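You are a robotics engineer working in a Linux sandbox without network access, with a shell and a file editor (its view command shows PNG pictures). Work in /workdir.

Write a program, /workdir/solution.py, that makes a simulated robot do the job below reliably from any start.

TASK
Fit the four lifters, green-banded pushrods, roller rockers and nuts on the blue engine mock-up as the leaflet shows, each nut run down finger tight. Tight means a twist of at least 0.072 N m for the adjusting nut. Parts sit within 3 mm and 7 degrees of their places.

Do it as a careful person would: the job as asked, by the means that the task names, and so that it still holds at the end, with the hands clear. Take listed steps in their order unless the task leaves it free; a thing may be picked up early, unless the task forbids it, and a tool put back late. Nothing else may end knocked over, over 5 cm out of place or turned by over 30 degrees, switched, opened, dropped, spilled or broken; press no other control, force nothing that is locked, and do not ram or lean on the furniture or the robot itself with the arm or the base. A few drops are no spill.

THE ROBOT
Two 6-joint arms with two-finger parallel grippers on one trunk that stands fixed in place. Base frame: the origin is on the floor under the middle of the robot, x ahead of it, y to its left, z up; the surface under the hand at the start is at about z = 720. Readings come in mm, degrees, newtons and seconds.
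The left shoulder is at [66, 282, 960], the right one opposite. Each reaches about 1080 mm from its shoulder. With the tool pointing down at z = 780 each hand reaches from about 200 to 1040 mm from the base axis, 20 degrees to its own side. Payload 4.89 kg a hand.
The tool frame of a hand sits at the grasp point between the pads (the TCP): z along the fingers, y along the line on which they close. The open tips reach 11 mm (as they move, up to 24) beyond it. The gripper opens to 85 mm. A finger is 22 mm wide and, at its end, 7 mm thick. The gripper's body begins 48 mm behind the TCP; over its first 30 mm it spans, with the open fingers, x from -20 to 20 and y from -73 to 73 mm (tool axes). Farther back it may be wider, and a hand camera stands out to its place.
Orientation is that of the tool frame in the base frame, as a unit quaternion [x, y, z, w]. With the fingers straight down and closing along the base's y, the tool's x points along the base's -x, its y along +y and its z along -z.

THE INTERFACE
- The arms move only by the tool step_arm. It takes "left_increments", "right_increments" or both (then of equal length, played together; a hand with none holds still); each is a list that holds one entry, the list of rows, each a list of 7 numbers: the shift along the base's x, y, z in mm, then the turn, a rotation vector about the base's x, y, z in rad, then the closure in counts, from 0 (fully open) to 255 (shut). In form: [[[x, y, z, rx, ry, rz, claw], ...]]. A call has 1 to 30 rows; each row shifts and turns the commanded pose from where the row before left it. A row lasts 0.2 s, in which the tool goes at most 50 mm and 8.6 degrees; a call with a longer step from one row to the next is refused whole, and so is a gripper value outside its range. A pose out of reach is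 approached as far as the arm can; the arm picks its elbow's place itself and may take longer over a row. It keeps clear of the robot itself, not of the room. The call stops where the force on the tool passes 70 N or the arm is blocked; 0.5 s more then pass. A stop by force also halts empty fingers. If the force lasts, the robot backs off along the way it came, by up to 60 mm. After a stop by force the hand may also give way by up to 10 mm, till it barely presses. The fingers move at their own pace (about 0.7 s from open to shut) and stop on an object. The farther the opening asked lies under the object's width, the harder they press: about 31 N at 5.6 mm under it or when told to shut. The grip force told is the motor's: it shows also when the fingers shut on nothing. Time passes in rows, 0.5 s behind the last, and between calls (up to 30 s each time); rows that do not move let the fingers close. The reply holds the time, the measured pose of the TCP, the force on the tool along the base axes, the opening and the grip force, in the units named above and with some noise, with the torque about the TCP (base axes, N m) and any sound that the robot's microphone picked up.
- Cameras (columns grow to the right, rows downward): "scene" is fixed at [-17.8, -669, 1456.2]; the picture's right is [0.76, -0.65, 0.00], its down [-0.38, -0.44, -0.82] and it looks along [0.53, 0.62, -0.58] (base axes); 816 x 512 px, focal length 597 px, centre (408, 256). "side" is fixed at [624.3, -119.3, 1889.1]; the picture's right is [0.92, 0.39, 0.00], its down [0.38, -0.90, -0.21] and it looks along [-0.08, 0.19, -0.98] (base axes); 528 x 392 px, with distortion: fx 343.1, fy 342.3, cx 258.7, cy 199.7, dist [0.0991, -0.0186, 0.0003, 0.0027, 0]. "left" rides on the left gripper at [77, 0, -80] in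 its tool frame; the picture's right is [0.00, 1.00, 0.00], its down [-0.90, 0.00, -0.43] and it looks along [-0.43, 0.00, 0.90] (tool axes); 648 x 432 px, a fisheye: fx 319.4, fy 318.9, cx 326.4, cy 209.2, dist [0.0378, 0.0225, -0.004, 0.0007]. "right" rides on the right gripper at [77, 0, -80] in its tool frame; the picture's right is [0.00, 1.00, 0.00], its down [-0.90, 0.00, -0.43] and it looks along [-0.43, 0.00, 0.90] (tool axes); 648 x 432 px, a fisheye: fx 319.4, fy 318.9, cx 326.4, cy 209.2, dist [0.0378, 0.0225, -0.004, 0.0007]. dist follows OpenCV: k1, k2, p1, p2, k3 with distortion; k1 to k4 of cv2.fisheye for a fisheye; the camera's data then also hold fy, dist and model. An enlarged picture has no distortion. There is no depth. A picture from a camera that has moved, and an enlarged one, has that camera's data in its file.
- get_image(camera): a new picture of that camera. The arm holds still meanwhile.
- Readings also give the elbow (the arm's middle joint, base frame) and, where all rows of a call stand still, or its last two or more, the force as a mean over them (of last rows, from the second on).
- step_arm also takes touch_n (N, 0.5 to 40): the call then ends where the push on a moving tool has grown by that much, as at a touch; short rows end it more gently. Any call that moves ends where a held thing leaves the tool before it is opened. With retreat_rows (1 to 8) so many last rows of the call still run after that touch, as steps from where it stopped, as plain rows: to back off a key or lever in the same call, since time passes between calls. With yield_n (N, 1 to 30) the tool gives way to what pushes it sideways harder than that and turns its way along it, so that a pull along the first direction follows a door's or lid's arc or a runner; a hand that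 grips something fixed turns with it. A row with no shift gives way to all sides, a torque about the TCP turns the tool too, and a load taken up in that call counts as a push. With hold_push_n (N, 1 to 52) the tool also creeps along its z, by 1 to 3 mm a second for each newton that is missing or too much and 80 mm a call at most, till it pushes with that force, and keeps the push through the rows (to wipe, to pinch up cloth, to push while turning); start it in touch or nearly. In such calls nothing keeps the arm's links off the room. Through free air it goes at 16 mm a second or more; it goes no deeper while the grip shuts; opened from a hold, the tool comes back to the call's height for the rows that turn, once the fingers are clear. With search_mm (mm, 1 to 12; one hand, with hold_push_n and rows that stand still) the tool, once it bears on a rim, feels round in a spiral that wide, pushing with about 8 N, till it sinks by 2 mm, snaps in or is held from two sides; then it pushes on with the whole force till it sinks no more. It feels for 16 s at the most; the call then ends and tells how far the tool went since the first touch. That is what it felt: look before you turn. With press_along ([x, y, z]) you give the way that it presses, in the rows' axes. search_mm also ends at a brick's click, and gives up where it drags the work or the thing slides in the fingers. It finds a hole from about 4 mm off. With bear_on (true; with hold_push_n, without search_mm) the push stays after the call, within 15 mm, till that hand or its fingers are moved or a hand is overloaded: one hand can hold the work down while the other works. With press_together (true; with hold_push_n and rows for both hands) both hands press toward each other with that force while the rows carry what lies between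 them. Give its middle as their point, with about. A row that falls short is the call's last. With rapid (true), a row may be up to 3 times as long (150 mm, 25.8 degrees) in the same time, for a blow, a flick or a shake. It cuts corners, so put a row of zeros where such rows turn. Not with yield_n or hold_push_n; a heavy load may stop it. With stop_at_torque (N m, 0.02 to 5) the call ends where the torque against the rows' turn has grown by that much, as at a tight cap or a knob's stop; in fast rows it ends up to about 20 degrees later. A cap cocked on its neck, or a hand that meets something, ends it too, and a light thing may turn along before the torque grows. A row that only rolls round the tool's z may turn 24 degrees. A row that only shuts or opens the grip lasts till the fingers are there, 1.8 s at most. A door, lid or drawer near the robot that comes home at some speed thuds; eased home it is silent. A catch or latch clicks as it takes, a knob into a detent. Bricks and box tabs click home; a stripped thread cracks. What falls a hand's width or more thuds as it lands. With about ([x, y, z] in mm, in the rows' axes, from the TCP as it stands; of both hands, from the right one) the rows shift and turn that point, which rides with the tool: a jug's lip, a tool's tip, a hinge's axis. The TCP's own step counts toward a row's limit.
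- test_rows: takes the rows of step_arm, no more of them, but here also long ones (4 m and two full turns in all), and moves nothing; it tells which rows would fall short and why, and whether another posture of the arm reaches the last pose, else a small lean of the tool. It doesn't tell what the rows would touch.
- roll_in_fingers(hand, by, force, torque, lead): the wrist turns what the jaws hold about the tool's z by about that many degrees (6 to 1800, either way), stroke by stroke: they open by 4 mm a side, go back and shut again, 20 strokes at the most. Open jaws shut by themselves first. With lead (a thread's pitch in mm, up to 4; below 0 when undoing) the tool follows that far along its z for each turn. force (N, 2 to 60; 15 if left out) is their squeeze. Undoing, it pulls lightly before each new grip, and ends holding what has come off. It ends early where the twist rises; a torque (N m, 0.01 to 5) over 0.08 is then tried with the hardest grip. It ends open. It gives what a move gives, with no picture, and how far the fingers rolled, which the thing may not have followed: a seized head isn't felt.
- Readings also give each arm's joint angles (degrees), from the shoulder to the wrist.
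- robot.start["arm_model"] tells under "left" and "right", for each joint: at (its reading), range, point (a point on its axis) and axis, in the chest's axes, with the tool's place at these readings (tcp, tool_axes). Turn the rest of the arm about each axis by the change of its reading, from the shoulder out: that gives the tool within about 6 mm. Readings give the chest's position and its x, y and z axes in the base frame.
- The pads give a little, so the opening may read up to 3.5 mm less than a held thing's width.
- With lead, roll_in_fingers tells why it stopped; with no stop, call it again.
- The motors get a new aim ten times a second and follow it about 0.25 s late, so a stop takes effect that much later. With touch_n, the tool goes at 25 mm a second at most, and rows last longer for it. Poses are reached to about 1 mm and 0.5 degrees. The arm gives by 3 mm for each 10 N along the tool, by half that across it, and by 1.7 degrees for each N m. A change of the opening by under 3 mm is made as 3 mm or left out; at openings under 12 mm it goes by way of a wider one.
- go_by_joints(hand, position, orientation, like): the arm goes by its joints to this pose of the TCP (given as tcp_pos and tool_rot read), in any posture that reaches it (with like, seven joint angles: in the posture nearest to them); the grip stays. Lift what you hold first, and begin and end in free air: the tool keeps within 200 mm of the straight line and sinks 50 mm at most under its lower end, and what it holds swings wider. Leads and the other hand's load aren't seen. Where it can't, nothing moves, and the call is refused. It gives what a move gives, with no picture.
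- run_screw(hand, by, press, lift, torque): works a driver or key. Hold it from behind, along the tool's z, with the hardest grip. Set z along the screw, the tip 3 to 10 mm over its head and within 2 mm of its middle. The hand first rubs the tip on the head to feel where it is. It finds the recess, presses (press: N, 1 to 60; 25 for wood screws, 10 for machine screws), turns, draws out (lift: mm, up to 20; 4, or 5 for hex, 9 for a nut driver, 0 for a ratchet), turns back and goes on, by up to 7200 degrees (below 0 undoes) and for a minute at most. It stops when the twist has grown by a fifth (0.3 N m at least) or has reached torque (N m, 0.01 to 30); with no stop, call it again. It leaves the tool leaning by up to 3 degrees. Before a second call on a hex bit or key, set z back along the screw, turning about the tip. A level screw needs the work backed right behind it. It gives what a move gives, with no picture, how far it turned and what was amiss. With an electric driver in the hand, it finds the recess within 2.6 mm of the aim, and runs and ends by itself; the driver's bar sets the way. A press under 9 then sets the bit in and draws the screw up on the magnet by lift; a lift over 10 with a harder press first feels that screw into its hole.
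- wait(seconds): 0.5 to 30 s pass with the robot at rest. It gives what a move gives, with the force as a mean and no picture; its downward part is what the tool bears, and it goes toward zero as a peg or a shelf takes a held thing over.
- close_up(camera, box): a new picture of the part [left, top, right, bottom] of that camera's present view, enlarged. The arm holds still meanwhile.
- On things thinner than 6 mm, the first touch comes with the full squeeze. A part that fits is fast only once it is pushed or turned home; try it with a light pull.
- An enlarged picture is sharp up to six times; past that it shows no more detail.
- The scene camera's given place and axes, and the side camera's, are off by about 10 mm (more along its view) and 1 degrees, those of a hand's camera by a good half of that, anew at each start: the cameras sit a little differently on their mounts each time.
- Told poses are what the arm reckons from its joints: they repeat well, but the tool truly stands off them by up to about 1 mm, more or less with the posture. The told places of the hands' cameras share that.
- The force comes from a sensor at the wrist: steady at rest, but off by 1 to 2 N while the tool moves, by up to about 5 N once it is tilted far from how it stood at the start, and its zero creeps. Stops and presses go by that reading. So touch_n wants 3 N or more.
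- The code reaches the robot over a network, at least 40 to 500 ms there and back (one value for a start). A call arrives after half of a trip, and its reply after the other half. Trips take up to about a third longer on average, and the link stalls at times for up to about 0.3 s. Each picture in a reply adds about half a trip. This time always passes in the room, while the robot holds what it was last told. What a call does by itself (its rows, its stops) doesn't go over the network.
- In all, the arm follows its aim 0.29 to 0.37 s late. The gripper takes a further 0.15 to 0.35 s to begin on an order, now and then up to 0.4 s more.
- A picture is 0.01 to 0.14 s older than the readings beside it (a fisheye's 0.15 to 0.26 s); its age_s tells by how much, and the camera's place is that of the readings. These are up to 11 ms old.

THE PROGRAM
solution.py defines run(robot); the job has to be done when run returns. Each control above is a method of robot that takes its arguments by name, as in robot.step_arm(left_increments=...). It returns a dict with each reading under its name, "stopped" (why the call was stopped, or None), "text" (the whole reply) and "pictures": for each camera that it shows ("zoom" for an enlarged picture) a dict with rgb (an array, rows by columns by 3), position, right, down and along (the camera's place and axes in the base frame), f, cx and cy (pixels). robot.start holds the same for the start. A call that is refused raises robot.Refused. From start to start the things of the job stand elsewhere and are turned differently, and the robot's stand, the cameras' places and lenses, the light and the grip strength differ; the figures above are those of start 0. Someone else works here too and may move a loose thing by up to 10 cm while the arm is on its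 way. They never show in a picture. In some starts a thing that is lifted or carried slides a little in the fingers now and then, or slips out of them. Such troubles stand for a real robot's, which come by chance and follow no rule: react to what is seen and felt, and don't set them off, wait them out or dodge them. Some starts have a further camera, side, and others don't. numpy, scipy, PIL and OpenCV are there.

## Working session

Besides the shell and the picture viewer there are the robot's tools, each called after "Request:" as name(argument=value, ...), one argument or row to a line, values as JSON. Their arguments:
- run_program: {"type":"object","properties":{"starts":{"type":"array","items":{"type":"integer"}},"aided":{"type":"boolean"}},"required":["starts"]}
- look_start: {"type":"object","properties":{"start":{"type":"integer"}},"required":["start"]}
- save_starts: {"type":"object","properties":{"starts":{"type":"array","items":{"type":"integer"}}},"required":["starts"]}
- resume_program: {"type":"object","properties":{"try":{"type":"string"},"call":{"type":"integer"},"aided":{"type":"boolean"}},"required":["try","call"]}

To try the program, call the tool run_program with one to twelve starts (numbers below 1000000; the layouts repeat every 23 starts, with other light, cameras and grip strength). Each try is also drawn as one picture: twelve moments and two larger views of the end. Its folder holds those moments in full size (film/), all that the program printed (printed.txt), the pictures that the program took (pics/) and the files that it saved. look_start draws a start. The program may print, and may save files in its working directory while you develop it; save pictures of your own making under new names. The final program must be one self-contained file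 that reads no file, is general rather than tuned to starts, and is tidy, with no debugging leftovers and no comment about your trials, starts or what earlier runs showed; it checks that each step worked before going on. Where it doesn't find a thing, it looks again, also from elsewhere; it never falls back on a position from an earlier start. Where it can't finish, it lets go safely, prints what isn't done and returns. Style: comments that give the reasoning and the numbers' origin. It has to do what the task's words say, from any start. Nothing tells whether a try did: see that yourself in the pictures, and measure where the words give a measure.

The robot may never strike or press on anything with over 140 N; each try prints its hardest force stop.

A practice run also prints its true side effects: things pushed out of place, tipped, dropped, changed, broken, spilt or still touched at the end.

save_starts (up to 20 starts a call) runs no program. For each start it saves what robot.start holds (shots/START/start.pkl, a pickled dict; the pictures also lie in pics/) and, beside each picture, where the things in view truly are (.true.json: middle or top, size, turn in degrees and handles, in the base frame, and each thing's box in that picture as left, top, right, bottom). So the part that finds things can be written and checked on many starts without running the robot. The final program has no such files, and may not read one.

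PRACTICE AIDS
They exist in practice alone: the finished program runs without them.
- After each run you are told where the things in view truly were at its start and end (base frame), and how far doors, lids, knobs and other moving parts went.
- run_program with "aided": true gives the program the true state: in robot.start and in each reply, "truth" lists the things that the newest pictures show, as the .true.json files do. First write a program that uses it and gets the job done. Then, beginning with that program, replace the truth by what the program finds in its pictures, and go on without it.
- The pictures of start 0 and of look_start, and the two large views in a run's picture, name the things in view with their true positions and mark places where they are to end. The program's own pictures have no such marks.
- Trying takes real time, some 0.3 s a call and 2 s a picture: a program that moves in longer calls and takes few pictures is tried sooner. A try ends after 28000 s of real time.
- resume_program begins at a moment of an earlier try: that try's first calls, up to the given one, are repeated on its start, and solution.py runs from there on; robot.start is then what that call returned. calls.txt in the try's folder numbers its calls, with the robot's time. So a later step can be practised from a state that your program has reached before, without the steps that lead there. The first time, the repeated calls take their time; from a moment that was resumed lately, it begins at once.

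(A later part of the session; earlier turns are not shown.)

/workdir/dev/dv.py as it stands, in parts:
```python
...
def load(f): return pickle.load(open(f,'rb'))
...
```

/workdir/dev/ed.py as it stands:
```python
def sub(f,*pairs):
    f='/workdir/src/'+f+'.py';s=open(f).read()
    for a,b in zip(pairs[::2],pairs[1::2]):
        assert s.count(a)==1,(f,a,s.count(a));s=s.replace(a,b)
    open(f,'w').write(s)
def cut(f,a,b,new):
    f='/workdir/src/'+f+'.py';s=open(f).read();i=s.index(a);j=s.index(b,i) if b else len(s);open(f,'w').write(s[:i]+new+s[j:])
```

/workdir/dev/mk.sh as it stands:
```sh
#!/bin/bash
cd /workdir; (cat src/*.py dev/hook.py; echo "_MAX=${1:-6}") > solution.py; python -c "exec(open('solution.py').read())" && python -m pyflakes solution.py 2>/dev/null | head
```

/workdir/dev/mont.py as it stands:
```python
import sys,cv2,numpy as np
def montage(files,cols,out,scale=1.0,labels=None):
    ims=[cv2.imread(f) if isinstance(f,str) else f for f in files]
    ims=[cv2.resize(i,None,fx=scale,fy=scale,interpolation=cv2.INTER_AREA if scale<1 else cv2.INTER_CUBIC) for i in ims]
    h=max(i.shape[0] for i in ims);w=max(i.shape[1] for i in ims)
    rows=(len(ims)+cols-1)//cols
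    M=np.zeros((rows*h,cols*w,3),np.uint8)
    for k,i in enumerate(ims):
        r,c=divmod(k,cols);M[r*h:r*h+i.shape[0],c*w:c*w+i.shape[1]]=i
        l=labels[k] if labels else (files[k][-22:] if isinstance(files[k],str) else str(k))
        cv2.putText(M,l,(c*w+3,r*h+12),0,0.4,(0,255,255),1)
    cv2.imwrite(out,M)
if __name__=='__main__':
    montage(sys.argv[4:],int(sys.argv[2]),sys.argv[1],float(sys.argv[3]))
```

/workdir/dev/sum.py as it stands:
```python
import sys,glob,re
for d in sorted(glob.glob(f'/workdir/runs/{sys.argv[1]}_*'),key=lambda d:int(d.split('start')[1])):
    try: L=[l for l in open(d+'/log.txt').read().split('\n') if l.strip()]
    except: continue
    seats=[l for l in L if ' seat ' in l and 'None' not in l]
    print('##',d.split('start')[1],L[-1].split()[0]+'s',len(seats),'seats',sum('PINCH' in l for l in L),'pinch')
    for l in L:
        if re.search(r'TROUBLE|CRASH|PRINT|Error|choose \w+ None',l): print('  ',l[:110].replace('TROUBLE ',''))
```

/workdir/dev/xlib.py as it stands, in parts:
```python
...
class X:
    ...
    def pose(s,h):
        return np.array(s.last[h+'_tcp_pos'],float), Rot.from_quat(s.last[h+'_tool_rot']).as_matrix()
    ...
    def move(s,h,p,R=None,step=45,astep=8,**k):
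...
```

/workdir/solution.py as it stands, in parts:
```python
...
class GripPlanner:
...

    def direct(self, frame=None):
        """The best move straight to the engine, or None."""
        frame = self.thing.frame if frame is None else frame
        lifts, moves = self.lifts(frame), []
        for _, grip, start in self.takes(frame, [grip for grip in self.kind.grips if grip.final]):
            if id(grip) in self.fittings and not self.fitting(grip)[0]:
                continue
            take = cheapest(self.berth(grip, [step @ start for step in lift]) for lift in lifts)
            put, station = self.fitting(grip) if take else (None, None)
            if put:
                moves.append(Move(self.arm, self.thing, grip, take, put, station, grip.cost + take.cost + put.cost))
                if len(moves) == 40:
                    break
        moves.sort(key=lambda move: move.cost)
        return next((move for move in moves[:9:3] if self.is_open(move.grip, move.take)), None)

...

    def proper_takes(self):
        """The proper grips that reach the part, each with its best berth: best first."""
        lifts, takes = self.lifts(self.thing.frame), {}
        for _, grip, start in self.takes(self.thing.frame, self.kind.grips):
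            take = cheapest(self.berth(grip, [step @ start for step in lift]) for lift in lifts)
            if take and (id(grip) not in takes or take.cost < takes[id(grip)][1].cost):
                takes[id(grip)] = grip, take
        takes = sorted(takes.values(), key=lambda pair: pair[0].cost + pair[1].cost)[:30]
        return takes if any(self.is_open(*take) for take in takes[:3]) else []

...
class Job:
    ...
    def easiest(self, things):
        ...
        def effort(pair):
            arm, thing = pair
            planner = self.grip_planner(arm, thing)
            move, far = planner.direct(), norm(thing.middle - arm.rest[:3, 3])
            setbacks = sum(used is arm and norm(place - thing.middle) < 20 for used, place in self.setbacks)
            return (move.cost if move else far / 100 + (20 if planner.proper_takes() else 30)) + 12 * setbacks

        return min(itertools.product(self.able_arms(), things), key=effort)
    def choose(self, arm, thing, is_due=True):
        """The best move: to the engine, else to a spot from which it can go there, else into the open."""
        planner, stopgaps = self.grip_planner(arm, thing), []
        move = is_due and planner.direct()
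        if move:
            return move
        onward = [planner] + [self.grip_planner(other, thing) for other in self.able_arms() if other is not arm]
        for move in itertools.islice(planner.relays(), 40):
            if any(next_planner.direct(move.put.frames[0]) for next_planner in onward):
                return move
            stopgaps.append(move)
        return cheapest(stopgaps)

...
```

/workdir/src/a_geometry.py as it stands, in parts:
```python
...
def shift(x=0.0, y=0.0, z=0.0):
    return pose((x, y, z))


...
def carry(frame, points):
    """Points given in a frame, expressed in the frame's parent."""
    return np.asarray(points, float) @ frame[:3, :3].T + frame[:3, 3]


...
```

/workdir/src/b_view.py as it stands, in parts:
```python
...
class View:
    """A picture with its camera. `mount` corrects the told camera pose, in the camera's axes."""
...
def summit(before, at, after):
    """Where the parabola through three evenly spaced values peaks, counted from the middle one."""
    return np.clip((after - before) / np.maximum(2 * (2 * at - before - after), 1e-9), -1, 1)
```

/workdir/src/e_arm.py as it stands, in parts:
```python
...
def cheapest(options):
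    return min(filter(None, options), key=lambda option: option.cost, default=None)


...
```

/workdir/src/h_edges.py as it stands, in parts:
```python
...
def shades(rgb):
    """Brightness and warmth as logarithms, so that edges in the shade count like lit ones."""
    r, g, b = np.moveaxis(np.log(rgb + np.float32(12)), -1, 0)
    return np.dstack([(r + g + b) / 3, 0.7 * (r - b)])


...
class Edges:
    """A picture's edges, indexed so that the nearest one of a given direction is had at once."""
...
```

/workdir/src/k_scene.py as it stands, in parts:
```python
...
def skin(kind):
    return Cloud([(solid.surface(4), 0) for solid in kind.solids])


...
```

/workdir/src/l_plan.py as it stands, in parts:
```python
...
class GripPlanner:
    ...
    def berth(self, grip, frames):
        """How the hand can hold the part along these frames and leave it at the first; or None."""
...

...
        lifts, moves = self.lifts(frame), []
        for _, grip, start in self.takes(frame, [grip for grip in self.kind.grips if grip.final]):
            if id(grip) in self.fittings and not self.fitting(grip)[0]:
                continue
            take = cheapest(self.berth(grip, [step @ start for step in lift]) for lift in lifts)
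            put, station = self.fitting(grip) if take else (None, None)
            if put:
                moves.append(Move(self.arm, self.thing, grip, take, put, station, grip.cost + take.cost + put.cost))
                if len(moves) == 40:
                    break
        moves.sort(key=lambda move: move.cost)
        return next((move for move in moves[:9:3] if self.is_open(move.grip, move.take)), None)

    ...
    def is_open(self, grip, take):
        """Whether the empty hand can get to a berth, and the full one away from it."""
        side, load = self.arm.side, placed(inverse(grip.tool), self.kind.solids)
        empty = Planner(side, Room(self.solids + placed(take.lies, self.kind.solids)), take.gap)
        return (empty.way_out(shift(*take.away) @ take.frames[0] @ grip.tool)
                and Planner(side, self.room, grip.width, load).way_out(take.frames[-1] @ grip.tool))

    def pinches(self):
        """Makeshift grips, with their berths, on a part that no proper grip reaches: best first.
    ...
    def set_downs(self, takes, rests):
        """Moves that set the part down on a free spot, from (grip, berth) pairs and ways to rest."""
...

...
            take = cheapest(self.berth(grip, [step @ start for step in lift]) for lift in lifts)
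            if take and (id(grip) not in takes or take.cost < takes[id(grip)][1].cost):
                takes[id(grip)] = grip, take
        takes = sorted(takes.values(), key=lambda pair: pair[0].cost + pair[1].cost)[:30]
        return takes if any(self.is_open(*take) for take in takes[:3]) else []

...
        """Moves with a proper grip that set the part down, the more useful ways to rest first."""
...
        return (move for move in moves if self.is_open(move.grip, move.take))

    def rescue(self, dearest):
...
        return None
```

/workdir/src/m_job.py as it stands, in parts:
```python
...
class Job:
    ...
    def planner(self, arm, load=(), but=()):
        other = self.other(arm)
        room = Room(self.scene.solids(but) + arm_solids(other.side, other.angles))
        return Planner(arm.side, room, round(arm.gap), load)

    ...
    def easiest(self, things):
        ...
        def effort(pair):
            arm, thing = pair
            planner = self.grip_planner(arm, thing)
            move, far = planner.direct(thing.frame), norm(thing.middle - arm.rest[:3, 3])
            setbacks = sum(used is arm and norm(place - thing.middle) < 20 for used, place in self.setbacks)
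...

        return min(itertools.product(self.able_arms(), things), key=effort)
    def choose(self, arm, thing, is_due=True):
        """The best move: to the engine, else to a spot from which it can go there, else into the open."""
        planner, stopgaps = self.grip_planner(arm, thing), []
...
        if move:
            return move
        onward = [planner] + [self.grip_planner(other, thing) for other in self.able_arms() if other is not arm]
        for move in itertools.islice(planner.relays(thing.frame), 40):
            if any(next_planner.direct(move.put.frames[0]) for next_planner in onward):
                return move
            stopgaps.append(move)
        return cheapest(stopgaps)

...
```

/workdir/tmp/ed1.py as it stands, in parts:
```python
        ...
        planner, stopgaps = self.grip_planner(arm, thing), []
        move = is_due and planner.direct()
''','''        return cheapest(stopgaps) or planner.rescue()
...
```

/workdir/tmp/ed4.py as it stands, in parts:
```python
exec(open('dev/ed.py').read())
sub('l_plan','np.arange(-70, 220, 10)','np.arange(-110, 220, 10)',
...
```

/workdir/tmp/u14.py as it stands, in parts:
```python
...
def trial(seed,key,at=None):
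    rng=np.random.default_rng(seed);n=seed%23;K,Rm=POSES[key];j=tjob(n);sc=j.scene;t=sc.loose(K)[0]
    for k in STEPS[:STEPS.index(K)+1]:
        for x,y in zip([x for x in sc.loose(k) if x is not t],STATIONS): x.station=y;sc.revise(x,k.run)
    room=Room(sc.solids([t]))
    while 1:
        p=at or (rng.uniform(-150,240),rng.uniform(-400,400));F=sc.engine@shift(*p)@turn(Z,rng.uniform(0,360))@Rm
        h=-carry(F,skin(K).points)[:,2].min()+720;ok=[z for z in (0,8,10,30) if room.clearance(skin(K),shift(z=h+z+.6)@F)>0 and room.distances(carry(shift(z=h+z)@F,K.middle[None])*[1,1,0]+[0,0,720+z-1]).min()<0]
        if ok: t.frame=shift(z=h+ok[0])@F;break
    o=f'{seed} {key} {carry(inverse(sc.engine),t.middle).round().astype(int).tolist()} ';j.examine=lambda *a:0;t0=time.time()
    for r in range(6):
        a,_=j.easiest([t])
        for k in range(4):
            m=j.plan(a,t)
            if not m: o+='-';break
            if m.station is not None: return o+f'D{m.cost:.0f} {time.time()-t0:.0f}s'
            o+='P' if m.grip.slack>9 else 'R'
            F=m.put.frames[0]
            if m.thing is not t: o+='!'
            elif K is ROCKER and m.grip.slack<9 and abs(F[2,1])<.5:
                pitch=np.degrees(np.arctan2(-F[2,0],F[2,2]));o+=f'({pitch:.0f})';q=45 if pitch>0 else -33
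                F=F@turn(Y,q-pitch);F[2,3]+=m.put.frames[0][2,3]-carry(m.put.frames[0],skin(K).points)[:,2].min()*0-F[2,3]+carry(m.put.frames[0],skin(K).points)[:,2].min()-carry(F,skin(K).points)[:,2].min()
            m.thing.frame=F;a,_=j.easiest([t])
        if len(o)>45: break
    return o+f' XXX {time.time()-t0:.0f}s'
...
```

```bash
cd /workdir && export OMP_NUM_THREADS=1; cat > tmp/ed5.py <<'E'
exec(open('dev/ed.py').read())
cut('l_plan','    def proper_takes(self):',None,'''    def proper_takes(self, frame):
        """The proper grips that reach the part if it lies so, each with its best berth: best first."""
        lifts, takes = self.lifts(frame), {}
        for _, grip, start in self.takes(frame, self.kind.grips):
            take = cheapest(self.berth(grip, [step @ start for step in lift]) for lift in lifts)
            if take and (id(grip) not in takes or take.cost < takes[id(grip)][1].cost):
                takes[id(grip)] = grip, take
        takes = sorted(takes.values(), key=lambda pair: pair[0].cost + pair[1].cost)[:30]
        return takes if any(self.is_open(*take) for take in takes[:3]) else []

    def relays(self, frame):
        """Moves with a proper grip that set the part down, the more useful ways to rest first."""
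        moves = self.set_downs(self.proper_takes(frame), self.kind.rests)
        return (move for move in moves if self.is_open(move.grip, move.take))

    def rescue(self, dearest):
        """A move that sets the part down as it lies, but in the open and better turned; or None."""
        takes = self.proper_takes(self.thing.frame)[:3] or [pinch for pinch in self.pinches()
                                                            if pinch[1].cost < dearest]
        for grip, take in takes:
            axes = pose(axes=take.frames[0][:3, :3])
            rest = shift(z=-carry(axes, skin(self.kind).points)[:, 2].min()) @ axes
            moves = list(itertools.islice(self.set_downs([(grip, take)], [rest]), 12))
            if moves and self.is_open(grip, take):
                return next((move for move in moves if self.direct(move.put.frames[0])
                             or any(self.relays(move.put.frames[0]))), moves[0])
        return None
''')
sub('l_plan','''    def direct(self, frame=None):
        """The best move straight to the engine, or None."""
        frame = self.thing.frame if frame is None else frame
''','''    def direct(self, frame):
        """The best move straight to the engine if the part lies so, or None."""
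''')
sub('m_job','move, far = planner.direct(), norm','move, far = planner.direct(thing.frame), norm',
'''            return (move.cost if move else far / 100 + (20 if planner.proper_takes() else 30)) + 12 * setbacks
''','''            cost = move.cost if move else far / 100 + (20 if planner.proper_takes(thing.frame) else 30)
            return cost + 12 * setbacks
''','move = is_due and planner.direct()','move = is_due and planner.direct(thing.frame)','planner.relays(), 40','planner.relays(thing.frame), 40')
E
python tmp/ed5.py; (timeout 500 python -W ignore tmp/u14.py k 0 6 rb & timeout 500 python -W ignore tmp/u14.py k 6 12 rb; wait); dev/mk.sh 7
nohup python -W ignore tmp/u14.py k 100 232 > tmp/k1.txt 2>&1 &
```

```text
0 rb [93, -185, 29] R(-55)D11 9s
6 rb [0, 394, 19] R(-155)D14 16s
7 rb [64, 401, 19] R(-155)D12 10s
1 rb [178, -71, 19] PR(-33)D14 23s
8 rb [-20, 385, 19] R(-55)D13 7s
9 rb [194, -167, 19] R(85)D10 5s
10 rb [220, -229, 19] PR(-55)D13 21s
2 rb [-113, 85, 19] PR(-55)D12 39s
11 rb [162, 137, 19] PR(-55)D11 25s
3 rb [37, -267, 29] R(-155)D12 25s
4 rb [213, 10, 19] -PR(-55)D12 36s
5 rb [169, 247, 19] R(-155)D12 11s
```

```bash
cd /workdir && export OMP_NUM_THREADS=1; pkill -f u14.py; sed -i 's/and abs(F\[2,1\])<.5:/and abs(F[2,1])<.5 and F[2,2]>-.3:/' tmp/u14.py; (timeout 500 python -W ignore tmp/u14.py k 3 6 rb & timeout 500 python -W ignore tmp/u14.py k 6 8 rb; wait); dev/mk.sh 7; tail -c 200 solution.py; (setsid nohup python -W ignore tmp/u14.py k 100 232 > tmp/k1.txt 2>&1 &)
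```

```text
3 rb [37, -267, 29] RR(-55)D12 26s
6 rb [0, 394, 19] RR(-55)R(-33)D14 34s
7 rb [64, 401, 19] RR(-55)D16 14s
4 rb [213, 10, 19] -PR(-33)D13 33s
5 rb [169, 247, 19] RR(-55)D14 39s
))
    except KeyboardInterrupt: pass
    except Exception: _log('CRASH',_tb.format_exc()[-900:]);_p('CRASH')
    s=_G['job'].scene;_snap('end');_p([s.lacking(k) for k in STEPS],_G.get('n',0))
_MAX=7
```

Request:
run_program(
  starts=[55,59,56,57,60,61,62,63,64,65,67,68],
  aided=true,
)

```text
start 55: the simulator could not run this start; take another

start 59: the simulator could not run this start; take another

start 56: the simulator could not run this start; take another

start 57: the simulator could not run this start; take another

start 60: the simulator could not run this start; take another

start 61: the simulator could not run this start; take another

start 62: the simulator could not run this start; take another

start 63: the program ran to its end; ended at 3554 s after 971 calls; force stops 0; side effects: none; picture: runs/028_start63/film.png
truly, at the start (base frame, mm): solid lifter middle [458.0, -14.0, 745.0], turned -178.0 degrees; green-banded pushrod middle [560.0, 113.0, 809.0], turned -94.0 degrees; roller rocker middle [614.0, -564.0, 739.0], turned -66.0 degrees; solid lifter middle [704.0, 23.0, 745.0], turned 58.0 degrees; green-banded pushrod middle [554.0, 17.0, 809.0], turned -94.0 degrees; roller rocker middle [368.0, -337.0, 739.0], turned 75.0 degrees; solid lifter middle [388.0, -134.0, 745.0], turned 85.0 degrees; green-banded pushrod middle [625.0, 108.0, 809.0], turned -94.0 degrees; roller rocker middle [699.0, -360.0, 739.0], turned -16.0 degrees; solid lifter middle [716.0, 154.0, 745.0], turned -98.0 degrees; green-banded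 pushrod middle [622.0, 61.0, 809.0], turned -94.0 degrees; roller rocker middle [719.0, -197.0, 739.0], turned -128.0 degrees; adjusting nut middle [386.0, -461.0, 735.0], turned -39.0 degrees; adjusting nut middle [676.0, -462.0, 728.0], turned -143.0 degrees; adjusting nut middle [553.0, -457.0, 740.0], turned -179.0 degrees; adjusting nut middle [716.0, -302.0, 728.0], turned -137.0 degrees
truly, at the end (base frame, mm): solid lifter middle [465.0, -214.0, 791.0], turned -88.0 degrees; green-banded pushrod middle [479.0, -146.0, 894.0], turned -107.0 degrees; roller rocker middle [520.0, -104.0, 981.0], turned 179.0 degrees; solid lifter middle [465.0, -256.0, 791.0], turned 103.0 degrees; green-banded pushrod middle [479.0, -214.0, 894.0], turned -89.0 degrees; roller rocker middle [520.0, -214.0, 981.0], turned 180.0 degrees; solid lifter middle [465.0, -104.0, 791.0], turned 145.0 degrees; green-banded pushrod middle [480.0, -104.0, 894.0], turned -105.0 degrees; roller rocker middle [520.0, -146.0, 980.0], turned 179.0 degrees; solid lifter middle [465.0, -146.0, 791.0], turned 67.0 degrees; green-banded pushrod middle [479.0, -256.0, 894.0], turned -105.0 degrees; roller rocker middle [520.0, -256.0, 981.0], turned -180.0 degrees; adjusting nut middle [518.0, -146.0, 998.0], turned 19.0 degrees; adjusting nut middle [518.0, -214.0, 999.0], turned 20.0 degrees; adjusting nut middle [518.0, -104.0, 999.0], turned -109.0 degrees; adjusting nut middle [518.0, -256.0, 999.0], turned 87.0 degrees
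[0, 0, 0, 0] 0

start 64: the simulator could not run this start; take another

start 65: the simulator could not run this start; take another

start 67: the simulator could not run this start; take another

start 68: the simulator could not run this start; take another
```

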